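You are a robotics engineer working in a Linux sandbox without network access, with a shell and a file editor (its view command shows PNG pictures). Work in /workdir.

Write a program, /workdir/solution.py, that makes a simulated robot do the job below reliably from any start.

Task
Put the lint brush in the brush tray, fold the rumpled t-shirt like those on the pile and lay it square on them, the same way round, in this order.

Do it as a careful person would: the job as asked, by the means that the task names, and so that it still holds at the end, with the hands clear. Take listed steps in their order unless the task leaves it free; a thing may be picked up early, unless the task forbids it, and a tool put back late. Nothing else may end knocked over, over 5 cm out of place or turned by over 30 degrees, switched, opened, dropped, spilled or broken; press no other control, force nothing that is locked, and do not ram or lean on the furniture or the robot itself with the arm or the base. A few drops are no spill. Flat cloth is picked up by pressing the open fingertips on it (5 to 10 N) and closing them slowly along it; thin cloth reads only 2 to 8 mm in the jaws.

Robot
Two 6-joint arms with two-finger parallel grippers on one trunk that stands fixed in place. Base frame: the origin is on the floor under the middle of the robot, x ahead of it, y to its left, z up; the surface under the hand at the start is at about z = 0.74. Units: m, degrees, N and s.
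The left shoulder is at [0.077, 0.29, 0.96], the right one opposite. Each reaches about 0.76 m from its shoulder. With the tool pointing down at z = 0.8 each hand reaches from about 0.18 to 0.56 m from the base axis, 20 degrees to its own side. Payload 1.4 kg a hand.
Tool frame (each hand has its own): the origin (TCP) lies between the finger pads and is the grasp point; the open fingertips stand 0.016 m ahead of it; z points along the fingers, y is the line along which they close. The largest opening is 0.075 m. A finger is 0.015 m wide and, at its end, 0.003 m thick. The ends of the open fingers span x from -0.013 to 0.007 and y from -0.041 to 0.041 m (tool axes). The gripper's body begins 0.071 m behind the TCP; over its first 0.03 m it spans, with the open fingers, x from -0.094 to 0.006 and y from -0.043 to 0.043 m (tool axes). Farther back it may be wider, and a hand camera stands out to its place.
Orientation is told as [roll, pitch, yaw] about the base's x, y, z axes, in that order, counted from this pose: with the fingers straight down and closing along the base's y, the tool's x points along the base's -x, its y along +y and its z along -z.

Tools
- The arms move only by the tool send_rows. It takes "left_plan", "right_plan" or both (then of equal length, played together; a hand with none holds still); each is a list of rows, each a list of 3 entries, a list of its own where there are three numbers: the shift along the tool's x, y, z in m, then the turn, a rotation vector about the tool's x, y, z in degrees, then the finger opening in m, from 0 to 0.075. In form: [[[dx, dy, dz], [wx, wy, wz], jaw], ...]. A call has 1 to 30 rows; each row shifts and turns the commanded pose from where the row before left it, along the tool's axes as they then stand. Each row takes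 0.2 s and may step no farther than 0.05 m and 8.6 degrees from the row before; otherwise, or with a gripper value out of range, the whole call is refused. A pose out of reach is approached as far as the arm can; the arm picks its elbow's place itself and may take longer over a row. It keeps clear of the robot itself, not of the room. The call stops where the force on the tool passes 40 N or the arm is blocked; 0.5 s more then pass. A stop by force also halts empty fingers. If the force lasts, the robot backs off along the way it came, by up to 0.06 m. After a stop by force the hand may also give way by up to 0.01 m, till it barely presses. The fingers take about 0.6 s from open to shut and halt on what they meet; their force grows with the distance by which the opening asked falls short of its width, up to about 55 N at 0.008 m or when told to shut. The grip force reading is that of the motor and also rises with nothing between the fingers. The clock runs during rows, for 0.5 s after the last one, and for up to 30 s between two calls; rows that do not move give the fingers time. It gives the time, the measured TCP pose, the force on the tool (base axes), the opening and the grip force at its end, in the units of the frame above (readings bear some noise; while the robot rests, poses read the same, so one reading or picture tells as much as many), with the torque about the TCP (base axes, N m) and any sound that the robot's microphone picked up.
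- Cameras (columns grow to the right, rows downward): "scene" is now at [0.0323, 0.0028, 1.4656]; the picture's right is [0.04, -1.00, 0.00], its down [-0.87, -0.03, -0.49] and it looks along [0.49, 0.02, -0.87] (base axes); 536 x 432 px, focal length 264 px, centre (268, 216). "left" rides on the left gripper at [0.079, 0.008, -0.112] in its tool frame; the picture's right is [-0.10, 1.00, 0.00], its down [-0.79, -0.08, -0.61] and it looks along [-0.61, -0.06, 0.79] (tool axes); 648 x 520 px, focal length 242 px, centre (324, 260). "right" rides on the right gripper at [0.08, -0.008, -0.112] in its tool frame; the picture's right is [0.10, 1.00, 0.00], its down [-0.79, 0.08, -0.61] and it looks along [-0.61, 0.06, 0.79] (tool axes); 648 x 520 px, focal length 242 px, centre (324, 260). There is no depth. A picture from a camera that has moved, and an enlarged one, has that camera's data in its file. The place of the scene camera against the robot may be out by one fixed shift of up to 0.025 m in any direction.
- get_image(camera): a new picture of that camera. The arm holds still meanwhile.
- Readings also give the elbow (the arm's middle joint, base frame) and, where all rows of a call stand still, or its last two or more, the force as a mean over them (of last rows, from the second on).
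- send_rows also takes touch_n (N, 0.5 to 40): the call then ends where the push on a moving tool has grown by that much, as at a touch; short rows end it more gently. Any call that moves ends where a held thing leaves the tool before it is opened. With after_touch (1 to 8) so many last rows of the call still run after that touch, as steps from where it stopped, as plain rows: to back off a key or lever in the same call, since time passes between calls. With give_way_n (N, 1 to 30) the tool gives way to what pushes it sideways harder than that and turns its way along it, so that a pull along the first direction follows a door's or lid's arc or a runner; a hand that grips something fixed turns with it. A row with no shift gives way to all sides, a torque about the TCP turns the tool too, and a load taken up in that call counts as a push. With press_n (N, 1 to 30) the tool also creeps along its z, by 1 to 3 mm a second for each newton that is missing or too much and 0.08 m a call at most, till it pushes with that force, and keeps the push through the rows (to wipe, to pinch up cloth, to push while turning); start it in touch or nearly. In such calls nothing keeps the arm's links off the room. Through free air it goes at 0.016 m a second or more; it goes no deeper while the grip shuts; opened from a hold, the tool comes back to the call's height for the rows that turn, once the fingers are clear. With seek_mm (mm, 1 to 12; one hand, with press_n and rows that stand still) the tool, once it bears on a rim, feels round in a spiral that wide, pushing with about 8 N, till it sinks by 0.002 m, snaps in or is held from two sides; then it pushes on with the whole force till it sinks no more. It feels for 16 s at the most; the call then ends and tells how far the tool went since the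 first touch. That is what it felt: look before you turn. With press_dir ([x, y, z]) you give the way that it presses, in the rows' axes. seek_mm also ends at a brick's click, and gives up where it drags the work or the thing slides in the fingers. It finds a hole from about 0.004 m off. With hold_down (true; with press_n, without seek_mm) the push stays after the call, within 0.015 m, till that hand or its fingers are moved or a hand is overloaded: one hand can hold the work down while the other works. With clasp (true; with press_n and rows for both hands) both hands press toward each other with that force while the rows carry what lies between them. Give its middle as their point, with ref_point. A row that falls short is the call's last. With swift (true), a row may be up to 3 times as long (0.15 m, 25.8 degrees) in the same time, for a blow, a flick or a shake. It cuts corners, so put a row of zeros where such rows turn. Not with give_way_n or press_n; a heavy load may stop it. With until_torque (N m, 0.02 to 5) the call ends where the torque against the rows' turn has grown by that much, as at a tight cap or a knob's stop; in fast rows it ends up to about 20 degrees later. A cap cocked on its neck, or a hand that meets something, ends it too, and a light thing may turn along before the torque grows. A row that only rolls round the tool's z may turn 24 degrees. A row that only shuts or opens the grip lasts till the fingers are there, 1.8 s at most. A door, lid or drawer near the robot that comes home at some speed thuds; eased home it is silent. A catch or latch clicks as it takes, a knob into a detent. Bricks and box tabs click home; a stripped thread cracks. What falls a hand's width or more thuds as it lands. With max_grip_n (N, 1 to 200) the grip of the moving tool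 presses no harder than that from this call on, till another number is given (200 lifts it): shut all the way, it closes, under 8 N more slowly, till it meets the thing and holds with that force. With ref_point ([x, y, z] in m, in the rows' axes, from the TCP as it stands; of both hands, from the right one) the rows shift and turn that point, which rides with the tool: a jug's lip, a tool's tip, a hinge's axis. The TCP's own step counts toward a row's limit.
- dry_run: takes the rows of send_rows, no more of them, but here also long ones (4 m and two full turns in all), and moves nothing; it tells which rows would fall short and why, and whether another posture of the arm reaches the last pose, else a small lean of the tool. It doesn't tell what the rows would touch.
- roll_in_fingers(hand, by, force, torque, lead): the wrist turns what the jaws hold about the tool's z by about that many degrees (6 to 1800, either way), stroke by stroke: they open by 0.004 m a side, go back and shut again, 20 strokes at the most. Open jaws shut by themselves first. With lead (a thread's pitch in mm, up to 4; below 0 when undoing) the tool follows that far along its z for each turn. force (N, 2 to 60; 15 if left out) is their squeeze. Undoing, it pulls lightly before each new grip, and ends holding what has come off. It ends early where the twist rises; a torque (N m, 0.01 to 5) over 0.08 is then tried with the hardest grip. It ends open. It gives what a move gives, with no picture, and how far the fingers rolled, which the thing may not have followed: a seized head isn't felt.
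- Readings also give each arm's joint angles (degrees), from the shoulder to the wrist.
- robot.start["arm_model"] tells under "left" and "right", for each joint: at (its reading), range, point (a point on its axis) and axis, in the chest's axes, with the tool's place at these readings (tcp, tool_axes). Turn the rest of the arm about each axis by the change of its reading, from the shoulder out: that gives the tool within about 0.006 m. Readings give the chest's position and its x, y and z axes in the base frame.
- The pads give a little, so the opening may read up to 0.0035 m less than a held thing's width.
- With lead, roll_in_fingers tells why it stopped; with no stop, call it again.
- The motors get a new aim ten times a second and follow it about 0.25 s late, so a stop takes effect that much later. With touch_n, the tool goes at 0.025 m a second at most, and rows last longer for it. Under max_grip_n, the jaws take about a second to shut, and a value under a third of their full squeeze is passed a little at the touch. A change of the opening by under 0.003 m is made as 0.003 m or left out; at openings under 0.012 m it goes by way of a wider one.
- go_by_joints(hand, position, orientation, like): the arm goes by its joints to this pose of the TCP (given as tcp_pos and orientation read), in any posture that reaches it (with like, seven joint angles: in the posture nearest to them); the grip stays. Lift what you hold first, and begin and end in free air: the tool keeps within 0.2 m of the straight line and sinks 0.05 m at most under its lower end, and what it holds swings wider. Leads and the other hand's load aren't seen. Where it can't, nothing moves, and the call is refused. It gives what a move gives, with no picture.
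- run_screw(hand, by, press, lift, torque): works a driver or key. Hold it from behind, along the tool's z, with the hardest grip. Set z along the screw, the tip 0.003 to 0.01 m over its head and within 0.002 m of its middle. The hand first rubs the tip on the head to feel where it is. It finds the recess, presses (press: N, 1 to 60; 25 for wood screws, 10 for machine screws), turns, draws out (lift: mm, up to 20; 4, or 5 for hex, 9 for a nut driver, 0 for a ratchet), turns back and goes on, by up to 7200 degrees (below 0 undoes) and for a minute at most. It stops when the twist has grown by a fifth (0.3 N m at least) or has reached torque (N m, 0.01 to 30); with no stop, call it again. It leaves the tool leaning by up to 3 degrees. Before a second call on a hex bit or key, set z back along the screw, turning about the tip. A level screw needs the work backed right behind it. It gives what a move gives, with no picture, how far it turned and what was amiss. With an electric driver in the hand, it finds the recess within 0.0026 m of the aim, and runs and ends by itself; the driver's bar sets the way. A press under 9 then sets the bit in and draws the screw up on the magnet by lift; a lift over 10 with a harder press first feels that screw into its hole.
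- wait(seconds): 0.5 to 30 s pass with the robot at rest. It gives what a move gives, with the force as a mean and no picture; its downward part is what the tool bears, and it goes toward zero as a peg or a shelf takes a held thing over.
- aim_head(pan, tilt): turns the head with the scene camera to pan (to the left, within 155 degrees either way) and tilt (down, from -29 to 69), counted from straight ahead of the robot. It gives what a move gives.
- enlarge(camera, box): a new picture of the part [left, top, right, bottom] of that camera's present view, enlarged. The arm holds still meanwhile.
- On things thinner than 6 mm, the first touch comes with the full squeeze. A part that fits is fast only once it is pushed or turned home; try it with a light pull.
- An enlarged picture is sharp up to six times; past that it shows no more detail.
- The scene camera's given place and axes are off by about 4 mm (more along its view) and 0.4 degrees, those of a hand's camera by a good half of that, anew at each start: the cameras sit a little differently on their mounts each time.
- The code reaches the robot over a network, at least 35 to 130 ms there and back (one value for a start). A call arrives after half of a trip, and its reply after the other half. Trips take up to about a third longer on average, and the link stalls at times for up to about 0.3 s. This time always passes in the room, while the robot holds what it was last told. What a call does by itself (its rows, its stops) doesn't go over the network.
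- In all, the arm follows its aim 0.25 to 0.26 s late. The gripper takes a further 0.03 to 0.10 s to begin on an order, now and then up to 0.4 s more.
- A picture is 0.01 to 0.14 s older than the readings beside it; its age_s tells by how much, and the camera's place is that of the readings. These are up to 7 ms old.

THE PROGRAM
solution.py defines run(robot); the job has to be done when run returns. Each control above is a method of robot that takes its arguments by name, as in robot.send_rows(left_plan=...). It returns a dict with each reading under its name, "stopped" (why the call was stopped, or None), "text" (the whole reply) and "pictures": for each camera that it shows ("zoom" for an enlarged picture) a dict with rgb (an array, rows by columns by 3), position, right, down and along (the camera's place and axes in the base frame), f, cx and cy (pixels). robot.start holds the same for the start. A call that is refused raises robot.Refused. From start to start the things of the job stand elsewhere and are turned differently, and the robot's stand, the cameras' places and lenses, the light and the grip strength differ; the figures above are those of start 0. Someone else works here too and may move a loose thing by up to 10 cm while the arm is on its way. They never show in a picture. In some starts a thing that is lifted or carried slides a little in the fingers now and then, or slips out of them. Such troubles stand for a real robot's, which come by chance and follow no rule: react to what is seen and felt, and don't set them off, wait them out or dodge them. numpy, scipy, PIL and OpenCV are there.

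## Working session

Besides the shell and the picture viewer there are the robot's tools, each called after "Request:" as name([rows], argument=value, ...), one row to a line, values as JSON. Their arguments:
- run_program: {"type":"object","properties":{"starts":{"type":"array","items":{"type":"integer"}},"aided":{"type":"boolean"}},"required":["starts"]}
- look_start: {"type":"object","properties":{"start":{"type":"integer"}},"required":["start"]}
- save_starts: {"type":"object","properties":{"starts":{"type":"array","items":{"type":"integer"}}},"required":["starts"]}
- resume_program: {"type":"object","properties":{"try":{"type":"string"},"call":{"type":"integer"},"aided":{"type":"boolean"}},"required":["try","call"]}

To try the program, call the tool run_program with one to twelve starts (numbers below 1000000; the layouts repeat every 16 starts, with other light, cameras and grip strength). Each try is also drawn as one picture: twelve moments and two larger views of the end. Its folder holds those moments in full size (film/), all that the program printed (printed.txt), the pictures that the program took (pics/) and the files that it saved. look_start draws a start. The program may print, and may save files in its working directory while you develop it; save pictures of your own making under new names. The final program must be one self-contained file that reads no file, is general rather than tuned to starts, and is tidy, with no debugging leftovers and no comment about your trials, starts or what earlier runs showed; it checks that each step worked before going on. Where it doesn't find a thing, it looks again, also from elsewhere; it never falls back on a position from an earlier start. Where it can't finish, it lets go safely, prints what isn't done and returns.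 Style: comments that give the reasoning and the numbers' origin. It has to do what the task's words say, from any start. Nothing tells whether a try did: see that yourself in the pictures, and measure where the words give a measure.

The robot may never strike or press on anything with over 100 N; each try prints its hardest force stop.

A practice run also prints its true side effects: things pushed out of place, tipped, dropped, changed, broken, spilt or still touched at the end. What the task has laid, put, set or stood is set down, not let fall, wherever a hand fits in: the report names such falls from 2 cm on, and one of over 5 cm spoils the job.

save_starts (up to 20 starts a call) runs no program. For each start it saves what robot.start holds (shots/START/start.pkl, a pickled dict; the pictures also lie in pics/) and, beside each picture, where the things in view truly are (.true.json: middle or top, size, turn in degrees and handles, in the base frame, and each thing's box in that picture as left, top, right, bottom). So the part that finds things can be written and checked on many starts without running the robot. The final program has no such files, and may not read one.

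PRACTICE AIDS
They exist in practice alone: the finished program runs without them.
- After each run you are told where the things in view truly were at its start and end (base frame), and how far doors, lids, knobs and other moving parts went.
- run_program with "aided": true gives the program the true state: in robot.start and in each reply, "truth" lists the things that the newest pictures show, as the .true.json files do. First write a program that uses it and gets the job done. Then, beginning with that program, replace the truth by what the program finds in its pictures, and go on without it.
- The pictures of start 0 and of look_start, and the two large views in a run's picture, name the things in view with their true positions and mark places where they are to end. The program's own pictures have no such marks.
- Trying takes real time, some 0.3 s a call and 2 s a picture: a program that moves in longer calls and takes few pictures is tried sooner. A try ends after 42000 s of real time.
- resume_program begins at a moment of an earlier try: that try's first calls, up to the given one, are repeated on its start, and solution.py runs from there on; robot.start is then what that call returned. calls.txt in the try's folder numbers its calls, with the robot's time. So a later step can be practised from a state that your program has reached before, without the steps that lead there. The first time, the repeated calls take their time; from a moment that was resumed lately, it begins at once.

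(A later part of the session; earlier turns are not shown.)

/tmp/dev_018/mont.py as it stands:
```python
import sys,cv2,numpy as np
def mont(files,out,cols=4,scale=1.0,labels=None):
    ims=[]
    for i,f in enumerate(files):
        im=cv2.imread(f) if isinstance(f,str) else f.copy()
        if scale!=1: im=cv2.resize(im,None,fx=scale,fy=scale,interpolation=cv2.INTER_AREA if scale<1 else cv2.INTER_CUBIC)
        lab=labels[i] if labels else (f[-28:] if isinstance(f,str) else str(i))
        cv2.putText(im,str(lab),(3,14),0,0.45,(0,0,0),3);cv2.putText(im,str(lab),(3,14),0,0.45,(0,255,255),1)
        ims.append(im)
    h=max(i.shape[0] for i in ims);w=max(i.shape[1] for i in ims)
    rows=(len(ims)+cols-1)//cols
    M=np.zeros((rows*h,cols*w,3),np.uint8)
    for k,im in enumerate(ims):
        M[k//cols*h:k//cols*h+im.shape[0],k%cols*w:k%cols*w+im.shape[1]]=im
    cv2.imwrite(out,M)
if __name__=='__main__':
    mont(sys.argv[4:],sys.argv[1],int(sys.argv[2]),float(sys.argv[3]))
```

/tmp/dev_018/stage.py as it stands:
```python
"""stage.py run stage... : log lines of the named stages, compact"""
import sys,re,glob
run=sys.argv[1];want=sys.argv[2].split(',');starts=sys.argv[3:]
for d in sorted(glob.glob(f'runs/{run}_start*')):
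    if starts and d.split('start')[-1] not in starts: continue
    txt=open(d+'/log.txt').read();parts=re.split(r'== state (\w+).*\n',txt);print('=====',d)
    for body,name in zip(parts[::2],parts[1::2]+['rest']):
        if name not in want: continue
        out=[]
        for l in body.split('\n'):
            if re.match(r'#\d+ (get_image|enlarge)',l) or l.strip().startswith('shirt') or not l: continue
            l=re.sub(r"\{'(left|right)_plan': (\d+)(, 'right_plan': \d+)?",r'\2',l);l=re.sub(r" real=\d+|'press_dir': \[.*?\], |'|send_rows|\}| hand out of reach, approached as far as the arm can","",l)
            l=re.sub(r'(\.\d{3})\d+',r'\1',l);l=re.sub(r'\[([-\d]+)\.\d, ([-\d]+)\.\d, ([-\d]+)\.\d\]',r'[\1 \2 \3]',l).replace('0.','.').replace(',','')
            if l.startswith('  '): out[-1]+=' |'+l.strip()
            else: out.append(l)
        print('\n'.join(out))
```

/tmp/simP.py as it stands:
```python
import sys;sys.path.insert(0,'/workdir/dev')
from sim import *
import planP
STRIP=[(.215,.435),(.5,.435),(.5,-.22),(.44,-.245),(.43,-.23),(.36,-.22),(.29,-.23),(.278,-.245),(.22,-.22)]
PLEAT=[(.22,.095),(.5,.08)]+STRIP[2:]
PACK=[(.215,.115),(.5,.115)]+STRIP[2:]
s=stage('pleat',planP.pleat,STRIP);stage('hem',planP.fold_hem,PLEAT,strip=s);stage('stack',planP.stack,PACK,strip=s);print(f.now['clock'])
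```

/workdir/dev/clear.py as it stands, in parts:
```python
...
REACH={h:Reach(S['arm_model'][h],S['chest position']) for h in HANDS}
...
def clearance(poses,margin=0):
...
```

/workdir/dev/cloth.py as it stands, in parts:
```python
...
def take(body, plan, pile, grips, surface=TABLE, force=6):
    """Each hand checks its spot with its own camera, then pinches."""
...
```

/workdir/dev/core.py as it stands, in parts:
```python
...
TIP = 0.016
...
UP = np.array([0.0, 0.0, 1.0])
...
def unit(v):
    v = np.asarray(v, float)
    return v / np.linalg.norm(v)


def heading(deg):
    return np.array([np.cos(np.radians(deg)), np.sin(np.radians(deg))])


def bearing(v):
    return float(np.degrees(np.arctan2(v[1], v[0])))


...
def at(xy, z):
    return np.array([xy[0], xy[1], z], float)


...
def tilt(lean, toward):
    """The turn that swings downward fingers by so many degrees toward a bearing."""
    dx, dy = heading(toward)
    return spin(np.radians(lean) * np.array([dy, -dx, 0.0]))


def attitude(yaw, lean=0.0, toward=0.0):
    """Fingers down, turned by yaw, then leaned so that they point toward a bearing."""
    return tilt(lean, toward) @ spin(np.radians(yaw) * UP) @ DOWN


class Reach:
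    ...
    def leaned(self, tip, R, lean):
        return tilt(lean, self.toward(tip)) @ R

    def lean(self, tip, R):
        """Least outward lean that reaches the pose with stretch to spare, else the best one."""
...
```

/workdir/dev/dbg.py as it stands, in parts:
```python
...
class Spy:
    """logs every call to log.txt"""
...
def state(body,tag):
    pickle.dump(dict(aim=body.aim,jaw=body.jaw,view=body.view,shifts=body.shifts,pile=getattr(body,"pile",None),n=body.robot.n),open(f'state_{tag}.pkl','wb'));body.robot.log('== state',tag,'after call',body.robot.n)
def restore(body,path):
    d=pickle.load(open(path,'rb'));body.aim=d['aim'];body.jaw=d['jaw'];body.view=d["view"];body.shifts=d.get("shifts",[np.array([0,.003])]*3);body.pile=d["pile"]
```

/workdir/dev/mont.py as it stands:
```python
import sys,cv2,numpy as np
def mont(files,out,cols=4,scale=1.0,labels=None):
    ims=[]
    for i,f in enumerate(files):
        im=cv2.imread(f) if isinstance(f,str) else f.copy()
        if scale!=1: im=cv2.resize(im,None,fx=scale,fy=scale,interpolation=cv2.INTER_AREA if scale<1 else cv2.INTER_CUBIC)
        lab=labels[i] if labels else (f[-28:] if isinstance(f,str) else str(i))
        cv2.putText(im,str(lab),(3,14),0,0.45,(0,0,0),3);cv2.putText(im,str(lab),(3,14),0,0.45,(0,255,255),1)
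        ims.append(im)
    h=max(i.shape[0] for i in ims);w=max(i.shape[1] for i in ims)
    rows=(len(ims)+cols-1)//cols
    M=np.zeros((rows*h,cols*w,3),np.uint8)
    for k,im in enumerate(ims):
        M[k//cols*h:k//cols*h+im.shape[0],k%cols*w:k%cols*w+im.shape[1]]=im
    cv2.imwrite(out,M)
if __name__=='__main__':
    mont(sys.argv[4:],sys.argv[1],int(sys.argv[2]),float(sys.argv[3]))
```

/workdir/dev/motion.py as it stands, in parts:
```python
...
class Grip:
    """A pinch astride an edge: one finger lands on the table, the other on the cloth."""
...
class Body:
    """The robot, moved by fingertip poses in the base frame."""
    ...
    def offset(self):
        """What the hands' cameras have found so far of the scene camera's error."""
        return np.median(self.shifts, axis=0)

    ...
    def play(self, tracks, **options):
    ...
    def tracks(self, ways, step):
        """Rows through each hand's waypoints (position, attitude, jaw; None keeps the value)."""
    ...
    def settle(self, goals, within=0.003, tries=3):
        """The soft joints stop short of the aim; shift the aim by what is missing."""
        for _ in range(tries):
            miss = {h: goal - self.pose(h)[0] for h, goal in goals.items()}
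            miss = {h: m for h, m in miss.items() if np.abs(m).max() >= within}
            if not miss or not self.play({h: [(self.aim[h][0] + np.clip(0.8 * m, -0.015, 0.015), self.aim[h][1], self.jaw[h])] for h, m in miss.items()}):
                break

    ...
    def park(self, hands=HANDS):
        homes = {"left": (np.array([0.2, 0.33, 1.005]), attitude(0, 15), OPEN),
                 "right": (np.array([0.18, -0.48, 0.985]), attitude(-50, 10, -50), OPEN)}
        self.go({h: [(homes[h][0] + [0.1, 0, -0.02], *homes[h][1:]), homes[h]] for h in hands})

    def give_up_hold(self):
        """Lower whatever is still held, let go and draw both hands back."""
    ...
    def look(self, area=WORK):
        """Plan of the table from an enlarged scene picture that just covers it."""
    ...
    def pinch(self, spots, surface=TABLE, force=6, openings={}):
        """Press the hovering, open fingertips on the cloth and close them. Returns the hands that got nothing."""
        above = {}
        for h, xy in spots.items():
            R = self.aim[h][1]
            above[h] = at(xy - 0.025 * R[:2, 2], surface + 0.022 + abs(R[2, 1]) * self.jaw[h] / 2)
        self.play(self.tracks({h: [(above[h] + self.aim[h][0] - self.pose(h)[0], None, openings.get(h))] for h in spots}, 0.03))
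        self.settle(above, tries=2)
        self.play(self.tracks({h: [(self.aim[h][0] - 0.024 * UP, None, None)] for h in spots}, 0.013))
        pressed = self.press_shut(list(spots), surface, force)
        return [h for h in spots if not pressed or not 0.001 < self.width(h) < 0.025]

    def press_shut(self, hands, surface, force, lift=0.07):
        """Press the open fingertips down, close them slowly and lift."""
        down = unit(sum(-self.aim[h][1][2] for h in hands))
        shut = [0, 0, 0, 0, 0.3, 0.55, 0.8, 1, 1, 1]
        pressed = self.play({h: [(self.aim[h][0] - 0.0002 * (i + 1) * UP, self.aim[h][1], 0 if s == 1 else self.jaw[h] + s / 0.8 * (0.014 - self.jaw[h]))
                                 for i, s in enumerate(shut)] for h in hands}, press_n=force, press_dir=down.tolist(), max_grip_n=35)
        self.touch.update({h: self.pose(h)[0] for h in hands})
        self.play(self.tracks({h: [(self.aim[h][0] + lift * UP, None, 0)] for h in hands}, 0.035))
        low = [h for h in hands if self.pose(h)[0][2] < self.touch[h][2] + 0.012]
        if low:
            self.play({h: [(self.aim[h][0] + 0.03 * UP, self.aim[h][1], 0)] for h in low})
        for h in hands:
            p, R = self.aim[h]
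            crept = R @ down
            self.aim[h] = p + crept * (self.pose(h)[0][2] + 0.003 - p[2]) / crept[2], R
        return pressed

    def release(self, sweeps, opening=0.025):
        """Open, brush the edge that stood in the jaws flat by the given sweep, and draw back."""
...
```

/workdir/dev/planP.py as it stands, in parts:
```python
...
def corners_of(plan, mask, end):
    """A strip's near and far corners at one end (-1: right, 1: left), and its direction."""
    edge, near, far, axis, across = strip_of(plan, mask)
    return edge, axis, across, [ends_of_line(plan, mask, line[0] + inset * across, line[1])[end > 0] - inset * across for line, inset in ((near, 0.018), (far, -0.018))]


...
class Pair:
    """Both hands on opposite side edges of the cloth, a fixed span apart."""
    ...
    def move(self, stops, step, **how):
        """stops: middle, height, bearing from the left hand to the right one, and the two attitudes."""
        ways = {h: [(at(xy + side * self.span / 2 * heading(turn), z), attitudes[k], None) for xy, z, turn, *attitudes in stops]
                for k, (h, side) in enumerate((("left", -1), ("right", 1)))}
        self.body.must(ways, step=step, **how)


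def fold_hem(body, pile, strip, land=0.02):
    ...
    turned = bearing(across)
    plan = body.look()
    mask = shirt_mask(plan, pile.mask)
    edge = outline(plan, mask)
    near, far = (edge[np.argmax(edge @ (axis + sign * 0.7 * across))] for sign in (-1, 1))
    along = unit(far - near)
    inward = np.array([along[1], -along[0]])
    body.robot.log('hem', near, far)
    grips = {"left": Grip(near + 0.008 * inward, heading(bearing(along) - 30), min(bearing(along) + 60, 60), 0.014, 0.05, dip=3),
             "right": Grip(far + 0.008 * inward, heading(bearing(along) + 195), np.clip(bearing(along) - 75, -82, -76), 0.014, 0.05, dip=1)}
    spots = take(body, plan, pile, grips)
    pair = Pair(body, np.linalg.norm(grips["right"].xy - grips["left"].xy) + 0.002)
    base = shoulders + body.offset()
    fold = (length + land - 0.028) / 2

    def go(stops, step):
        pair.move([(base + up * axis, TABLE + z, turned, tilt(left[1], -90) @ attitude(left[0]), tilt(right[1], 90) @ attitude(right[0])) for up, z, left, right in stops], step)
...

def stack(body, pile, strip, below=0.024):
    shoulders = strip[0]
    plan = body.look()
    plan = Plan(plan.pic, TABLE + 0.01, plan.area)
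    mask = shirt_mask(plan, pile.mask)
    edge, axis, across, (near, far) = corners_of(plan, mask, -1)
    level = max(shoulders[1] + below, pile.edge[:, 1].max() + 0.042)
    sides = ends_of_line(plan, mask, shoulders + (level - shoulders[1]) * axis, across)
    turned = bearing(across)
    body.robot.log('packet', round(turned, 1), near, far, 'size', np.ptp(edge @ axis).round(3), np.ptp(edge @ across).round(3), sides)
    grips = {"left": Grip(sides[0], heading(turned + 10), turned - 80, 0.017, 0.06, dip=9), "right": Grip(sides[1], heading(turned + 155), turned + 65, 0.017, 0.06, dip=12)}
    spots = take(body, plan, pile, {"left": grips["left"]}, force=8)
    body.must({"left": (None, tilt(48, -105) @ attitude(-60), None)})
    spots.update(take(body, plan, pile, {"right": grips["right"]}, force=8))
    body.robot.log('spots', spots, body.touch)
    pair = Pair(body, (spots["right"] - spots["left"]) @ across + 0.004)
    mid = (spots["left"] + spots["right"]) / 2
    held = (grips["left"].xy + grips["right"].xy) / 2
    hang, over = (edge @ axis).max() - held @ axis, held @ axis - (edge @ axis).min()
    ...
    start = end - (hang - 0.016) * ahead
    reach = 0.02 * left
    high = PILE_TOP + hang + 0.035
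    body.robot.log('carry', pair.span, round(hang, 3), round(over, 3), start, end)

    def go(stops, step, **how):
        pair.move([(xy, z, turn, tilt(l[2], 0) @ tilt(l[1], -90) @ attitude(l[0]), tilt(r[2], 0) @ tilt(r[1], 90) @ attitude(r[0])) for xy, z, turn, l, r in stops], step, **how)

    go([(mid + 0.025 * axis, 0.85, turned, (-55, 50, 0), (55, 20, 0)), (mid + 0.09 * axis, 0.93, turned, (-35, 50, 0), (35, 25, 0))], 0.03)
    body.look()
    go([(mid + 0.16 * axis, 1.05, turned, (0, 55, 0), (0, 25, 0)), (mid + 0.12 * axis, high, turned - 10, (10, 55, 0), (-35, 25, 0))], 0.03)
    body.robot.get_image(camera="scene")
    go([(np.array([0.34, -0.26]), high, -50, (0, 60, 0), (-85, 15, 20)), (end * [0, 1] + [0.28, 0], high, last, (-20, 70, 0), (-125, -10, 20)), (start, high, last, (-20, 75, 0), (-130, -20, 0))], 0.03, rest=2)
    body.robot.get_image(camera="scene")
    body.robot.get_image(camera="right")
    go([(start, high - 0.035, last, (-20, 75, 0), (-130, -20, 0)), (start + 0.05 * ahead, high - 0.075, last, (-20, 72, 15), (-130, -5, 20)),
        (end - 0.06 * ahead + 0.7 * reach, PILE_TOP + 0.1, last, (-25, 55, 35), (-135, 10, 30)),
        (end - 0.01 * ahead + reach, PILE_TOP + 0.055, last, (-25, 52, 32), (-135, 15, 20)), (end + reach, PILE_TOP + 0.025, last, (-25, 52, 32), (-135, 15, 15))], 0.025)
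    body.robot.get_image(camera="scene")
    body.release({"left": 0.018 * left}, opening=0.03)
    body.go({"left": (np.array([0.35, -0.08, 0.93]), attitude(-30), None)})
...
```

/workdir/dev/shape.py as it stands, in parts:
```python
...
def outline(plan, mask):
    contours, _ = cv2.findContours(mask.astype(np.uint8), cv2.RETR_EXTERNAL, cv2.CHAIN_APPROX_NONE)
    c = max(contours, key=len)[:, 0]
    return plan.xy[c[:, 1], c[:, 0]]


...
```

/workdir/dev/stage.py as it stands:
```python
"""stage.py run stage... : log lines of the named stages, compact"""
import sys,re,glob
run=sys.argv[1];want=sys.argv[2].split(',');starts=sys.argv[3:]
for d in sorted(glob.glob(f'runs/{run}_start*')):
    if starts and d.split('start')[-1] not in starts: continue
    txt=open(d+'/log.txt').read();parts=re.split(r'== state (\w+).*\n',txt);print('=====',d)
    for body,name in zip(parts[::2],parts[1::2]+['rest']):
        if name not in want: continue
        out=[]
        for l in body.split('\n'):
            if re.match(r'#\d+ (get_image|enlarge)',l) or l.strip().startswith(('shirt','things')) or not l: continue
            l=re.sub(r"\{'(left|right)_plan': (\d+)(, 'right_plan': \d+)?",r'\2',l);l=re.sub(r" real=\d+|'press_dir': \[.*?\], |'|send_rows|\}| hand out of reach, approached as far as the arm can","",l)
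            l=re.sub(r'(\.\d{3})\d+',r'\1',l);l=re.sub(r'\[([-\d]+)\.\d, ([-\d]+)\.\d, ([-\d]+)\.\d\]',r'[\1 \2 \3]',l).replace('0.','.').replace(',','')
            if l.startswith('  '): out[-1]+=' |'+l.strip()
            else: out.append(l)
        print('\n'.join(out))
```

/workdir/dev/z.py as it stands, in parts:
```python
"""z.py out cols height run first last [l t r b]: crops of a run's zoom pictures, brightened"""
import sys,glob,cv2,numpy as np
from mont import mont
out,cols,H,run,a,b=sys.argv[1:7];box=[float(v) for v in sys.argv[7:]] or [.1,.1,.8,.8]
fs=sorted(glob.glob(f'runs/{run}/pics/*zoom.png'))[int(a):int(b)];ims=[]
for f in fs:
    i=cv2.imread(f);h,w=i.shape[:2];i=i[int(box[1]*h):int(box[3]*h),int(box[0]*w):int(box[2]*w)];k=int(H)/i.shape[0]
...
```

View /workdir/view/a.png

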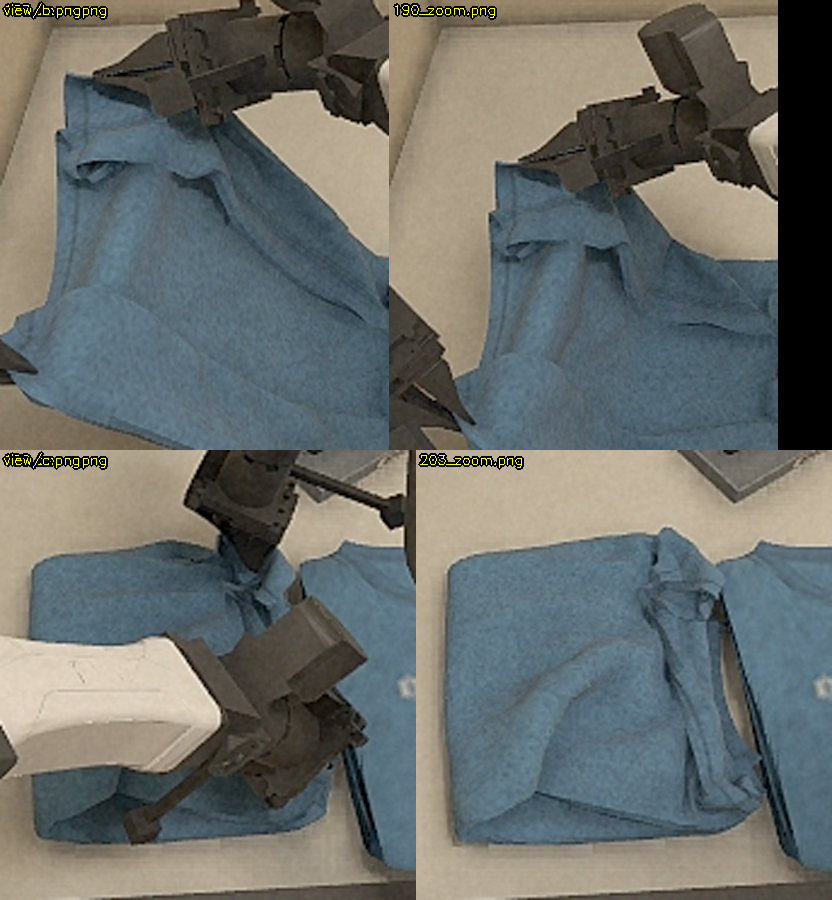

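```bash
cd /workdir && cat > /tmp/r1.py <<'E'
import sys;sys.path.insert(0,'/workdir/dev')
from clear import *
from motion import *
def pose(h,p,R):
    R=REACH[h].leaned(p,R,REACH[h].lean(p,R));return p-TIP*R[:,2],R
for y,z in ((-.2,.76),(-.15,.81),(-.06,.9),(.07,.99)):
  print('y',y,'z',z)
  for ry,rl in ((-78,0),(-78,15),(-78,25),(-40,20),(0,25)):
    out=[]
    for ly,ll in ((-90,0),(-90,20),(-90,30),(-90,40),(-70,30)):
        c=clearance({'right':pose('right',np.array([.505,y,z]),tilt(rl,90)@attitude(ry)),'left':pose('left',np.array([.25,y,z]),tilt(ll,-90)@attitude(ly))},.035)
        out.append(f"{c[0]:.3f} {c[1][:14]:14}")
    print('  ',ry,rl,*out)
E
python3 /tmp/r1.py
```

```text
y -0.2 z 0.76
   -78 0 -0.034 Lfore-Rupper   -0.009 Lfore-Rupper   0.032 Lfore-Rupper   0.043 left platform  0.037 Lfore-Rupper  
   -78 15 -0.022 Lfore-Rupper   0.003 Lfore-Rupper   0.043 left platform  0.043 left platform  0.050 Lfore-Rupper  
   -78 25 -0.015 Lfore-Rupper   0.010 Lfore-Rupper   0.036 right rail2-ta 0.036 right rail2-ta 0.036 right rail2-ta
   -40 20 -0.026 Lfore-Rupper   -0.002 Lfore-Rupper   0.041 Lfore-Rupper   0.043 left platform  0.044 Lfore-Rupper  
   0 25 -0.031 Lfore-Rupper   -0.007 Lfore-Rupper   0.035 Lneck-Rupper   0.043 left platform  0.039 Lfore-Rupper  
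y -0.15 z 0.81
   -78 0 -0.051 Lfore-Rupper   0.008 Lfore-Rupper   0.050 Lrail2-Rupper  0.050 left platform  0.052 left platform 
   -78 15 -0.034 Lfore-Rupper   0.027 Lfore-Rupper   0.050 left platform  0.050 left platform  0.052 left platform 
   -78 25 -0.025 Lfore-Rupper   0.036 Lfore-Rupper   0.050 left platform  0.050 left platform  0.052 left platform 
   -40 20 -0.037 Lfore-Rupper   0.024 Lneck-Rupper   0.048 Lrail2-Rupper  0.050 left platform  0.052 left platform 
   0 25 -0.042 Lfore-Rupper   0.018 Lneck-Rupper   0.042 Lrail2-Rupper  0.050 left platform  0.052 left platform 
y -0.06 z 0.9
   -78 0 -0.029 Lfore-Rupper   0.050 Lrail2-Rupper  0.067 Lrail2-Rupper  0.075 right base-tab 0.075 right base-tab
   -78 15 -0.014 Lfore-Rupper   0.056 Lrail2-Rupper  0.074 Lrail2-Rupper  0.075 right base-tab 0.075 right base-tab
   -78 25 -0.003 Lfore-Rupper   0.061 Lrail2-Rupper  0.075 right base-tab 0.075 right base-tab 0.075 right base-tab
   -40 20 -0.009 Lfore-Rupper   0.060 Lrail2-Rupper  0.069 Lrail-Rcam     0.074 Lrail-Rcam     0.059 Lrail-Rcam    
   0 25 -0.011 Lfore-Rupper   0.060 Lrail2-Rupper  0.071 Lrail-Rcam     0.075 right base-tab 0.065 Lrail-Rcam    
y 0.07 z 0.99
   -78 0 0.039 Lneck-Rfore    0.075 right base-tab 0.072 Lrail-Rcam     0.072 Lrail-Rcam     0.059 Lrail-Rcam    
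   -78 15 0.063 Lneck-Rfore    0.075 right base-tab 0.075 right base-tab 0.075 right base-tab 0.075 Lrail-Rcam    
   -78 25 0.075 right base-tab 0.075 right base-tab 0.075 right base-tab 0.075 right base-tab 0.075 right base-tab
   -40 20 0.037 Lrail-Rcam     0.042 Lrail-Rcam     0.048 Lrail-Rcam     0.057 Lrail-Rcam     0.040 Lrail-Rcam    
   0 25 0.051 Lrail-Rcam     0.072 Lrail-Rcam     0.075 right base-tab 0.075 right base-tab 0.075 right base-tab
```

```bash
cd /workdir && python3 - <<'E'
s=open('dev/planP.py').read()
a=s.index('    grips = {"left": Grip(near + 0.008');b=s.index('def stack(')
s=s[:a]+'''    grips = {"left": Grip(near + 0.017 * inward, along, bearing(along) - 90, 0.01, 0.046, dip=4),
             "right": Grip(far + 0.005 * inward, heading(bearing(along) + 192), np.clip(bearing(along) - 78, -82, -76), 0.012, 0.048, dip=1)}
    spots = take(body, plan, pile, grips)
    body.robot.log('spots', spots, body.touch)
    pair = Pair(body, np.linalg.norm(grips["right"].xy - grips["left"].xy) - 0.002)
    base = shoulders + body.offset()
    fold = (length + land - 0.035) / 2

    def go(stops, step):
        pair.move([(base + up * axis, TABLE + z, turned, attitude(-90, left, -90), tilt(right, 90) @ attitude(-70)) for up, z, left, right in stops], step)

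    go([(fold + 0.01, 0.12, 0, 25), (fold + 0.07, 0.26, 10, 25), (fold + 0.115, 0.315, 15, 25), (fold + 0.125, 0.215, 15, 25)], [0.035, 0.035, 0.035, 0.025])
    body.look((0.2, 0.62, 0.0, 0.42))
    go([(fold + 0.06, 0.245, 20, 25), (fold - 0.03, 0.25, 24, 22), (fold - 0.16, 0.16, 30, 18), (land + 0.06, 0.07, 32, 15), (land + 0.005, 0.045, 32, 15)], [0.03, 0.03, 0.03, 0.03, 0.02])
    goals = {h: body.aim[h][0] for h in HANDS}
    body.settle(goals, tries=2)
    body.look()
    body.play(body.tracks({h: [(body.aim[h][0] - at(0.005 * axis, 0.025), None, None)] for h in HANDS}, 0.013))
    body.release({"left": -0.01 * across, "right": 0.01 * across})
    body.park()
    body.look((0.18, 0.6, -0.3, 0.16))


'''+s[b:]
s=s.replace("def stack(body, pile, strip, below=0.024):","def stack(body, pile, strip, below=0.038):")
open('dev/planP.py','w').write(s)
E
python3 /tmp/simP.py
```

```text
[ 0.36881494 -0.389617  ] 0.3566902160644531 0.2831850891113281 0.8615261912345886
-- pleat from call 1
CLOSE call 7 0.01 right platform 3 [[0.51, -0.11, 0.79], [0.22, -0.18, 0.79]]
-- hem from call 9
UNREACH call 14 right 16 [0.497 0.215 0.967] -0.088 [ 79. 108. 115.] 0.6
UNREACH call 15 right 1 [0.494 0.198 0.971] -0.014 [ 62. 111. 114.] 0.53
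-- stack from call 20
100.8
```

Request:
resume_program(try="036_start0", call=143, aided=true)

```text
start 0: the program ran to its end; ended at 283 s after 17 calls; force stops 0; side effects: none; picture: runs/038_start0/film.png
truly, at the start (base frame, m): lint brush middle [0.439, 0.333, 0.752], turned -24.0 degrees; brush tray top [0.726, -0.392, 0.744], turned -59.0 degrees; cleanroom t-shirt middle [0.451, -0.041, 0.754], its own corners (two of the hem, then the upper outer ends) [[0.212, 0.164, 0.742], [0.201, -0.19, 0.764], [0.577, -0.237, 0.743], [0.594, 0.231, 0.747]], the middle of its top edge [0.597, -0.049, 0.77], 44% lying open; folded cleanroom t-shirt middle [0.367, -0.396, 0.769], turned -89.0 degrees; folded cleanroom t-shirt middle [0.385, -0.403, 0.749], turned -91.0 degrees
truly, at the end (base frame, m): lint brush middle [0.739, -0.386, 0.756], turned -57.0 degrees; brush tray top [0.726, -0.392, 0.744], turned -59.0 degrees; cleanroom t-shirt middle [0.361, 0.02, 0.752], its own corners (two of the hem, then the upper outer ends) [[0.324, 0.231, 0.752], [0.45, 0.216, 0.751], [0.443, -0.137, 0.749], [0.403, -0.117, 0.745]], the middle of its top edge [0.384, -0.235, 0.742], 38% lying open; folded cleanroom t-shirt middle [0.367, -0.396, 0.769], turned -89.0 degrees; folded cleanroom t-shirt middle [0.385, -0.403, 0.749], turned -91.0 degrees
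Trouble('a pose was out of reach') ['    self.body.must(ways, step=step, **how)', '    ~~~~~~~~~~~~~~^^^^^^^^^^^^^^^^^^^^^^^^', '  File "/workdir/dev/motion.py", line 100, in must']
```

```bash
cd /workdir && sed -i 's/tilt(right, 90) @ attitude(-70)) for up, z, left, right in stops/tilt(right, 90) @ attitude(np.interp(up - fold, [0, 0.12], [-70, -52]))) for up, z, left, right in stops/' dev/planP.py && python3 /tmp/simP.py
```

```text
[ 0.36881494 -0.389617  ] 0.3566902160644531 0.2831850891113281 0.8615261912345886
-- pleat from call 1
CLOSE call 7 0.01 right platform 3 [[0.51, -0.11, 0.79], [0.22, -0.18, 0.79]]
-- hem from call 9
-- stack from call 20
101.0
```

Request:
resume_program(try="036_start0", call=143, aided=true)

```text
start 0: the program ran to its end; ended at 340 s after 53 calls; force stops 0; side effects: none; picture: runs/039_start0/film.png
truly, at the start (base frame, m): lint brush middle [0.439, 0.333, 0.752], turned -24.0 degrees; brush tray top [0.726, -0.392, 0.744], turned -59.0 degrees; cleanroom t-shirt middle [0.451, -0.041, 0.754], its own corners (two of the hem, then the upper outer ends) [[0.212, 0.164, 0.742], [0.201, -0.19, 0.764], [0.577, -0.237, 0.743], [0.594, 0.231, 0.747]], the middle of its top edge [0.597, -0.049, 0.77], 44% lying open; folded cleanroom t-shirt middle [0.367, -0.396, 0.769], turned -89.0 degrees; folded cleanroom t-shirt middle [0.385, -0.403, 0.749], turned -91.0 degrees
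truly, at the end (base frame, m): lint brush middle [0.739, -0.386, 0.756], turned -57.0 degrees; brush tray top [0.726, -0.392, 0.744], turned -59.0 degrees; cleanroom t-shirt middle [0.321, -0.347, 0.799], its own corners (two of the hem, then the upper outer ends) [[0.467, -0.269, 0.78], [0.374, -0.455, 0.839], [0.25, -0.322, 0.789], [0.278, -0.312, 0.833]], the middle of its top edge [0.328, -0.357, 0.814], 24% lying open; folded cleanroom t-shirt middle [0.367, -0.396, 0.769], turned -89.0 degrees; folded cleanroom t-shirt middle [0.385, -0.403, 0.749], turned -91.0 degrees
```

```bash
cd /workdir && python3 dev/z.py view/a.png 3 400 039_start0 1 7 0 0 1 1; python3 dev/stage.py 039 packet,done | cut -c1-200 | grep -v "^#.* 1 t=" | sed -n '2,30p';  grep "shirt" runs/039_start0/log.txt | cut -c1-150 | sed -n 2,4p
```

```text
hem [.244 .07 ] [.52  .076]
#2  21 t=253.0 |l [.253 .054 .814] [3 0 -88] F [-2 6 1] w .046 g .0 |r [.503 .052 .811] [-2 36 -77] F [-11 -4 1] w .047 g .0
sight left [.254 .053] [-.007 -.012] .009
sight right [.508 .068] [-.001 -.003] .005
#5  2 t=254.1 |l [.246 .041 .780] [3 0 -88] F [-2 5 2] w .046 g .1 |r [.513 .043 .775] [-2 36 -77] F [-13 -3 2] w .047 g .1
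#6  2 t=255.1 |l [.248 .035 .758] [4 -0 -88] F [-1 2 3] w .046 g .1 |r [.516 .045 .760] [-1 36 -77] F [1 0 1] w .047 g .5
#7  10 press_n: 6 max_grip_n: 35 t=264.0 |l [.255 .034 .756] [6 0 -88] F [-2 3 10] w .003 g 34.5 |r [.518 .055 .759] [-2 39 -78] F [1 -1 8] w .002 g 34.2
#8  2 t=265.0 |l [.248 .038 .803] [5 1 -88] F [-0 2 -3] w .003 g 33.7 |r [.512 .052 .78] [-4 37 -79] F [10 4 -2] w .002 g 33.9
spots {left: array([.247 .040]) right: array([.507 .064]) {left: array([.257  .035 .740]) right: array([.515 .064 .747])
#9  16 t=268.8 |l [.242 .218 .977] [0 -14 -89] F [0 -2 3] w .003 g 33.4 |r [.478 .209 .967] [55 21 -34] F [-3 -2 -0] w .002 g 33.1
#11  25 t=274.4 |l [.254 -.196 .802] [1 -31 -90] F [-3 9 0] w .003 g 33.5 |r [.500 -.202 .819] [5 13 -68] F [0 0 0] w .002 g 33.2
#15  2 t=276.9 |l [.249 -.203 .781] [0 -31 -90] F [-1 9 3] w .003 g 33.3 |r [.500 -.212 .777] [5 13 -68] F [-5 0 3] w .002 g 33.8
#16  7 t=279.2 |l [.233 -.183 .852] [0 -31 -89] F [-0 2 -1] w .024 g .1 |r [.506 -.223 .85] [3 14 -69] F [-1 0 -2] w .025 g .1
#17  16 t=283.0 |l [.199 .329 1.024] [1 -15 0] F [2 -2 3] w .074 g .1 |r [.182 -.480 1.020] [-1 -10 -49] F [4 -2 2] w .075 g .0
packet 6.5 [ .243 -.256] [ .532 -.242] size .321 .315 (array([ .235 -.204 ]) array([ .528 -.171]))
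#20  16 t=287.0 |l [.253 -.198 .808] [9 -16 -76] F [-3 16 -0] w .059 g .0
sight left [ .252 -.2  ] [-.004 -.012] .004
#22  2 t=288.0 |l [.237 -.204 .787] [9 -16 -76] F [2 -6 0] w .059 g .1
#24  2 t=289.7 |l [.238 -.204 .767] [9 -16 -76] F [0 -2 3] w .059 g .3
#25  10 press_n: 8 max_grip_n: 35 t=293.7 |l [.249 -.206 .766] [13 -17 -76] F [0 -0 11] w .009 g 31.8
#26  2 t=295.1 |l [.240 -.195 .780] [10 -13 -76] F [0 0 -2] w .009 g 35.8
#27  6 t=296.9 |l [.247 -.192 .786] [-35 -31 -49] F [3 -2 1] w .008 g 33.5
#28  27 t=302.9 |r [.506 -.176 .818] [12 -8 70] F [-11 -2 0] w .059 g .0
sight right [ .513 -.166] [-.022 -.011] .004
#30  2 t=303.9 |r [.495 -.182 .775] [12 -7 69] F [9 1 -1] w .059 g .0
#33  2 t=306.4 |r [.506 -.182 .780] [11 -8 70] F [-0 0 1] w .059 g .0
#34  10 press_n: 8 max_grip_n: 35 t=311.5 |r [.506 -.181 .757] [11 -9 69] F [1 0 9] w .002 g 33.8
#35  2 t=312.5 |r [.495 -.184 .783] [14 -7 69] F [0 0 -3] w .002 g 33.2
spots {left: array([ .247 -.211]) right: array([ .490 -.176]) {left: array([ .254 -.210   .751]) right: array([ .503 -.178  .741])
      shirt [[0.299, 0.24, 0.923], [0.438, 0.233, 0.941], [0.443, -0.137, 0.749], [0.404, -0.117, 0.745]] neck [0.384, -0.234, 0.742] open 0.39 top 0.
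      shirt [[0.314, -0.171, 0.773], [0.443, -0.217, 0.785], [0.443, -0.138, 0.749], [0.404, -0.118, 0.745]] neck [0.384, -0.235, 0.742] open 0.26 top
      shirt [[0.323, -0.178, 0.774], [0.447, -0.226, 0.782], [0.442, -0.138, 0.749], [0.403, -0.118, 0.745]] neck [0.384, -0.235, 0.742] open 0.26 top
```

View /workdir/view/a.png

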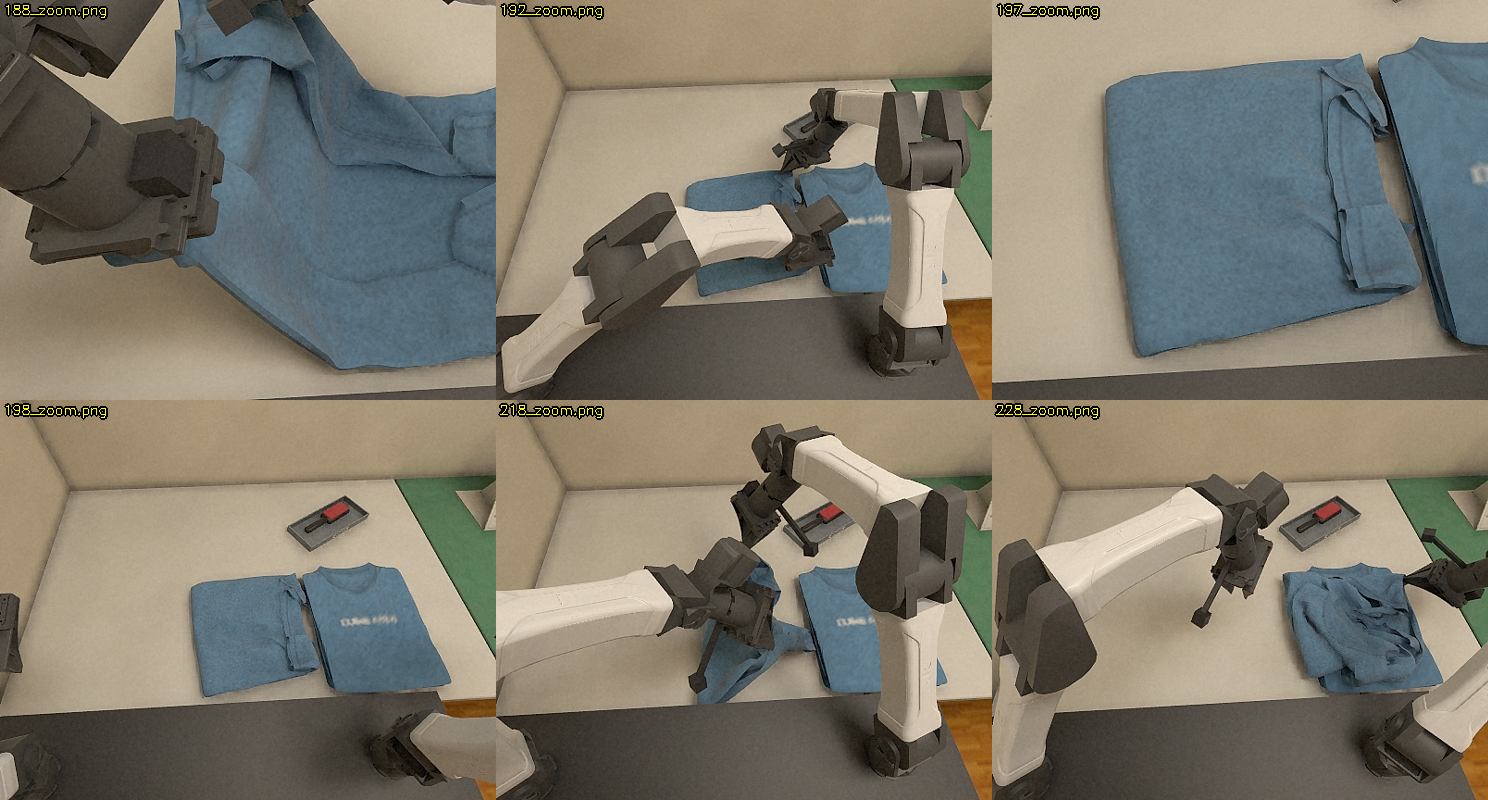

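```bash
cd /workdir && sed -n 46,95p dev/planQ.py; python3 dev/z.py view/a.png 3 400 035_start0 3 6 .1 .1 .8 .8; python3 dev/stage.py 039 done | cut -c1-120 | sed -n '13,20p'
```

```text
def fold_collar(body, pile, yaw=50, turn_y=-0.21, fold_y=-0.222, size=0.36):
    plan = body.look()
    mask = shirt_mask(plan, pile.mask)
    edge, axis, across, (near, far) = corners_of(plan, mask, -1)
    middle = (near + far) / 2
    hem = ends_of_line(plan, mask, middle, axis)[1]
    length, tips = (hem - middle) @ axis, middle @ axis - (edge @ axis).min()
    turned = bearing(across)
    body.robot.log('strip', round(turned, 1), near, far, 'length', round(length, 3), 'tips', round(tips, 3))
    level = max((near[1] + far[1]) / 2 + 0.008, pile.edge[:, 1].max() + 0.038)
    sides = ends_of_line(plan, mask, middle + (level - middle[1]) * axis, across)
    grips = {"left": Grip(sides[0], heading(turned + 25), turned - 65, 0.013, 0.05, dip=3),
             "right": Grip(sides[1], heading(turned + 155), turned + 65, 0.013, 0.05, dip=6)}
    length, tips = length - (level - middle[1]), tips + level - middle[1]
    spots = take(body, plan, pile, {"left": grips["left"]})
    body.must({"left": (None, tilt(48, -115) @ attitude(-yaw), None)})
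    spots.update(take(body, plan, pile, {"right": grips["right"]}))
    span = (spots["right"] - spots["left"]) @ across + 0.002
    base = (spots["left"] + spots["right"]) / 2

    def go(stops, step, **how):
        ways = {h: [] for h in HANDS}
        for y, z, left, right in stops:
            xy = base + (y - base[1]) * axis
            ways["left"].append((at(xy - span / 2 * across, z), tilt(left[1], -100) @ attitude(left[0]), None))
            ways["right"].append((at(xy + span / 2 * across, z), tilt(right[1], 90) @ attitude(right[0]), None))
        body.must(ways, step=step, **how)

    upper = size - tips - 0.012
    hem_y = fold_y + length + tips - size - 0.012
    high, poses = 1.17, ((-30, 65), (35, 25))
    go([(turn_y, 0.86, (-45, 55), (55, 20)), (turn_y, high, *poses)], 0.035)
    for attempt in range(3):
        now = body.look()
        seen = hem_of(now, middle, axis, across)
        body.robot.log('top', round(high, 3), 'hem', round(hem_y, 3), seen)
        if seen[1] - hem_y < 0.008 or attempt == 2:
            break
        high = min(high + seen[1] - hem_y, 1.27)
        go([(turn_y, high, *poses)], 0.02)
    fold_y += seen[1] - hem_y
    base = base + across * 0.5 * np.clip((seen - middle) @ across, -0.02, 0.02)
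    end = fold_y + upper
    go([(fold_y, TABLE + upper + 0.06, (0, 65), (10, 25)), (fold_y, TABLE + upper, (20, 60), (-10, 25)), (fold_y + 0.45 * upper, TABLE + 0.025 + 0.62 * upper, (50, 50), (-58, 25))], 0.03)
    body.look()
    go([(end - 0.05, TABLE + 0.1, (55, 30), (-62, 20)), (end, TABLE + 0.05, (55, 20), (-62, 15)), (end + 0.004, TABLE + 0.022, (55, 20), (-62, 15))], [0.03, 0.025, 0.015])
    body.release({"left": 0.016 * heading(turned + 155), "right": 0.016 * heading(turned + 25)})
    body.park()


#30  2 t=303.9 |r [.495 -.182 .775] [12 -7 69] F [9 1 -1] w .059 g .0
#31  1 t=304.6 |r [.492 -.185 .775] [13 -7 69] F [0 0 -2] w .059 g .0
#32  1 t=305.4 |r [.497 -.184 .786] [13 -7 69] F [0 0 -2] w .059 g .0
#33  2 t=306.4 |r [.506 -.182 .780] [11 -8 70] F [-0 0 1] w .059 g .0
#34  10 press_n: 8 max_grip_n: 35 t=311.5 |r [.506 -.181 .757] [11 -9 69] F [1 0 9] w .002 g 33.8
#35  2 t=312.5 |r [.495 -.184 .783] [14 -7 69] F [0 0 -3] w .002 g 33.2
spots {left: array([ .247 -.211]) right: array([ .490 -.176]) {left: array([ .254 -.210   .751]) right: array([ .503 -.1
carry .248 .239 .082 [ .214 -.400] [ .438  -.400]
```

View /workdir/view/a.png

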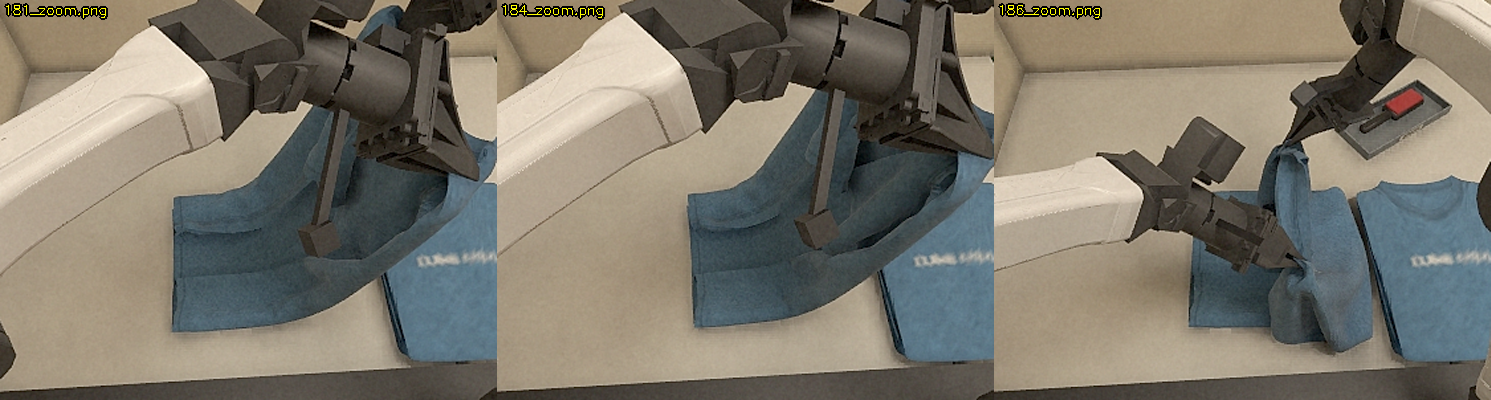

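```bash
cd /workdir && python3 - <<'E'
s=open('dev/motion.py').read()
s=s.replace('''        pressed = self.press_shut(list(spots), surface, force)
''','''        miss = {}
        for h, xy in spots.items():
            p, R = self.pose(h)
            line = unit(at(R[:2, 1], 0))
            miss[h] = line * np.clip(1.4 * (at(xy, 0) - p) @ line, -0.02, 0.02)
        pressed = self.press_shut(list(spots), surface, force, miss=miss)
''')
s=s.replace("def press_shut(self, hands, surface, force, lift=0.07):","def press_shut(self, hands, surface, force, lift=0.07, miss={}):")
s=s.replace("(self.aim[h][0] - 0.0002 * (i + 1) * UP, self.aim[h][1]","(self.aim[h][0] - 0.0002 * (i + 1) * UP + min(s / 0.55, 1) * miss.get(h, 0), self.aim[h][1]")
open('dev/motion.py','w').write(s)
s=open('dev/planP.py').read()
s=s.replace("turned - 80, 0.017, 0.06, dip=9","turned - 85, 0.016, 0.06, dip=9").replace("heading(turned + 10), turned - 85","heading(turned + 5), turned - 85")
s=s.replace("heading(turned + 155), turned + 65, 0.017, 0.06, dip=12","heading(turned + 165), turned + 75, 0.022, 0.07, dip=10")
s=s.replace('''    turned = bearing(across)
    body.robot.log('packet\'''','''    turned = bearing(across)
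    body.robot.log('packet\'''')
s=s.replace('''    edge, axis, across, (near, far) = corners_of(plan, mask, -1)
    level = max(shoulders[1] + below''','''    edge, axis = outline(plan, mask), strip[1]
    across = np.array([axis[1], -axis[0]]);near=far=0
    level = max(shoulders[1] + below''')
s=s.replace('''    go([(mid + 0.025 * axis, 0.85, turned, (-55, 50, 0), (55, 20, 0)), (mid + 0.09 * axis, 0.93, turned, (-35, 50, 0), (35, 25, 0))], 0.03)''','''    go([(mid + 0.025 * axis, 0.85, turned, (-75, 58, 0), (65, 10, 0)), (mid + 0.09 * axis, 0.95, turned, (-70, 75, 0), (50, 0, 0))], 0.03)''')
s=s.replace('''    go([(mid + 0.16 * axis, 1.05, turned, (0, 55, 0), (0, 25, 0)), (mid + 0.12 * axis, high, turned - 10, (10, 55, 0), (-35, 25, 0))], 0.03)''','''    go([(mid + 0.16 * axis, 1.05, turned, (-60, 80, 0), (10, 0, 0)), (mid + 0.12 * axis, high, turned - 10, (-50, 80, 0), (-35, 15, 0))], 0.03)''')
s=s.replace('''(np.array([0.34, -0.26]), high, -50, (0, 60, 0), (-85, 15, 20))''','''(np.array([0.34, -0.26]), high, -50, (-40, 75, 0), (-85, 15, 20))''')
open('dev/planP.py','w').write(s)
E
python3 /tmp/simP.py; grep -n "state packet" runs/039_start0/log.txt; sed -n 186,200p runs/039_start0/calls.txt
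```

```text
[ 0.36881494 -0.389617  ] 0.3566902160644531 0.2831850891113281 0.8615261912345886
-- pleat from call 1
CLOSE call 7 0.01 right platform 3 [[0.51, -0.11, 0.79], [0.22, -0.18, 0.79]]
-- hem from call 9
-- stack from call 20
102.0
54:== state packet after call 18
186 326.4 s send_rows
187 326.4 s get_image
188 328.8 s send_rows
189 330.9 s send_rows
190 331.0 s enlarge
191 332.0 s send_rows
192 334.3 s send_rows
193 336.4 s send_rows
194 339.5 s send_rows
195 339.6 s enlarge
196 339.8 s enlarge
```

```bash
cd /workdir && cat > solution.py <<'E'
import sys;sys.path.insert(0,'/workdir/dev')
from planP import *
import dbg,traceback
def run(robot):
    robot=dbg.Spy(robot);b=Body(robot);dbg.restore(b,'/workdir/runs/039_start0/state_packet.pkl');pile=b.pile
    s=(np.array([ 0.37712429, -0.2266186 ]), np.array([-0.02198169,  0.99975837]),.663)
    try:
        stack(b,pile,s,below=.055);dbg.state(b,'done')
    except Exception as e: print(repr(e),traceback.format_exc().split('\n')[-6:-3]);b.give_up_hold()
    b.look();b.look((.16,.62,-.6,-.2))
E
```

```text
(no output)
```

Request:
resume_program(try="039_start0", call=161, aided=true)

```text
start 0: the program ran to its end; ended at 318 s after 29 calls; force stops 0; side effects: none; picture: runs/040_start0/film.png
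truly, at the start (base frame, m): lint brush middle [0.439, 0.333, 0.752], turned -24.0 degrees; brush tray top [0.726, -0.392, 0.744], turned -59.0 degrees; cleanroom t-shirt middle [0.451, -0.041, 0.754], its own corners (two of the hem, then the upper outer ends) [[0.212, 0.164, 0.742], [0.201, -0.19, 0.764], [0.577, -0.237, 0.743], [0.594, 0.231, 0.747]], the middle of its top edge [0.597, -0.049, 0.77], 44% lying open; folded cleanroom t-shirt middle [0.367, -0.396, 0.769], turned -89.0 degrees; folded cleanroom t-shirt middle [0.385, -0.403, 0.749], turned -91.0 degrees
truly, at the end (base frame, m): lint brush middle [0.739, -0.386, 0.756], turned -57.0 degrees; brush tray top [0.726, -0.392, 0.744], turned -59.0 degrees; cleanroom t-shirt middle [0.359, -0.1, 0.753], its own corners (two of the hem, then the upper outer ends) [[0.317, -0.19, 0.768], [0.438, -0.228, 0.782], [0.435, -0.141, 0.749], [0.396, -0.122, 0.745]], the middle of its top edge [0.375, -0.236, 0.742], 26% lying open; folded cleanroom t-shirt middle [0.367, -0.396, 0.769], turned -89.0 degrees; folded cleanroom t-shirt middle [0.385, -0.403, 0.749], turned -91.0 degrees
Trouble('the fingers got no cloth') ['  File "/workdir/dev/planP.py", line 124, in stack', '    spots = take(body, plan, pile, {"left": grips["left"]}, force=8)', '  File "/workdir/dev/cloth.py", line 31, in take']
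```

```bash
cd /workdir && python3 dev/stage.py 040 rest | cut -c1-220 | head -34
```

```text
===== runs/040_start0
packet 1.3 0 0 size .318 .328 (array([ .231 -.174]) array([ .528 -.168]))
#2  16 t=286.9 |l [.250 -.173 .807] [9 -8 -84] F [-4 14 -0] w .059 g .0
sight left [ .248 -.173] [-.006 -.009] .003
#4  2 t=287.9 |l [.232 -.180 .790] [9 -8 -84] F [3 -7 0] w .059 g .0
#5  1 t=288.7 |l [.231 -.175 .779] [9 -7 -84] F [2 -5 1] w .059 g .1
#6  1 t=289.4 |l [.233 -.176 .781] [9 -8 -84] F [-2 7 0] w .059 g .0
#7  2 t=29.4 |l [.234 -.179 .764] [9 -8 -84] F [-2 7 3] w .059 g .2
#8  10 press_n: 8 max_grip_n: 35 t=293.4 STOP stopped in row 7 (left hand): the held thing left the tool; the commanded pose is now the measured one |l [.248 -.181 .766] [12 -8 -85] F [0 -3 0] w .013 g 3.4
#9  2 t=294.4 |l [.246 -.174 .817] [11 -6 -85] F [-1 5 -3] w .007 g 44.2
#10  1 t=295.7 |l [.237 -.174 .812] [8 -7 -85] F [1 -5 0] w .059 g .1
sight left [ .248 -.173] [-.017 -.002] .006
#12  2 t=296.7 !!left: row 2 (row 2: the arm would meet the robots body; short by .008 m and .0 degrees) |l [.232 -.167 .786] [8 -6 -84] F [3 -10 -1] w .059 g .1
#13  1 t=297.5 !!left: row 1 (row 1: the arm would meet the robots body; short by .008 m and .0 degrees) |l [.231 -.167 .786] [8 -6 -84] F [2 -8 -1] w .059 g .1
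#14  2 t=298.4 |l [.233 -.173 .777] [8 -8 -84] F [-0 6 1] w .059 g .1
#15  10 press_n: 10 max_grip_n: 35 t=30.5 !!left: row 5 (row 5: the arm would meet the robots body; short by .002 m and .0 degrees) |l [.233 -.175 .763] [9 -8 -84] F [-1 8 2] w .041 g .2
#16  2 t=302.0 |l [.230 -.170 .815] [8 -7 -84] F [3 -7 -0] w .0 g .0
#17  1 t=303.3 |l [.235 -.175 .818] [8 -8 -85] F [-2 5 1] w .059 g .0
sight left [ .248 -.173] [-.017 -.002] .006
#19  2 t=304.3 !!left: row 2 (row 2: the arm would meet the robots body; short by .012 m and .0 degrees) |l [.230 -.170 .788] [8 -7 -85] F [2 -9 0] w .059 g .1
#20  1 t=305.1 !!left: row 1 (row 1: the arm would meet the robots body; short by .008 m and .0 degrees) |l [.230 -.170 .788] [8 -7 -85] F [1 -4 1] w .059 g .0
#21  2 t=306.0 !!left: row 2 (row 2: the arm would meet the robots body; short by .011 m and .0 degrees) |l [.230 -.171 .783] [8 -7 -85] F [0 -0 2] w .059 g .0
#22  10 press_n: 12 max_grip_n: 35 t=308.1 !!left: row 5 (row 5: the arm would meet the robots body; short by .002 m and .0 degrees) |l [.232 -.171 .763] [8 -7 -85] F [-0 5 2] w .040 g .7
#23  2 t=309.6 |l [.229 -.166 .816] [8 -6 -85] F [-3 11 -2] w .0 g 22.4
#24  1 t=311.2 |l [.230 -.167 .817] [8 -6 -85] F [1 -5 -0] w .044 g .1 |r [.181 -.480 1.02] [-1 -10 -49] F [0 0 0] w .045 g .1
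#25  3 t=312.6 |l [.260 -.165 .921] [13 -20 -86] F [-0 0 -1] w .044 g .0
#26  6 t=314.4 |r [.182 -.484 1.019] [-2 -11 -49] F [1 -0 0] w .075 g .0
#27  15 t=317.9 |l [.198 .331 1.031] [1 -15 -0] F [1 -1 1] w .072 g .1
```

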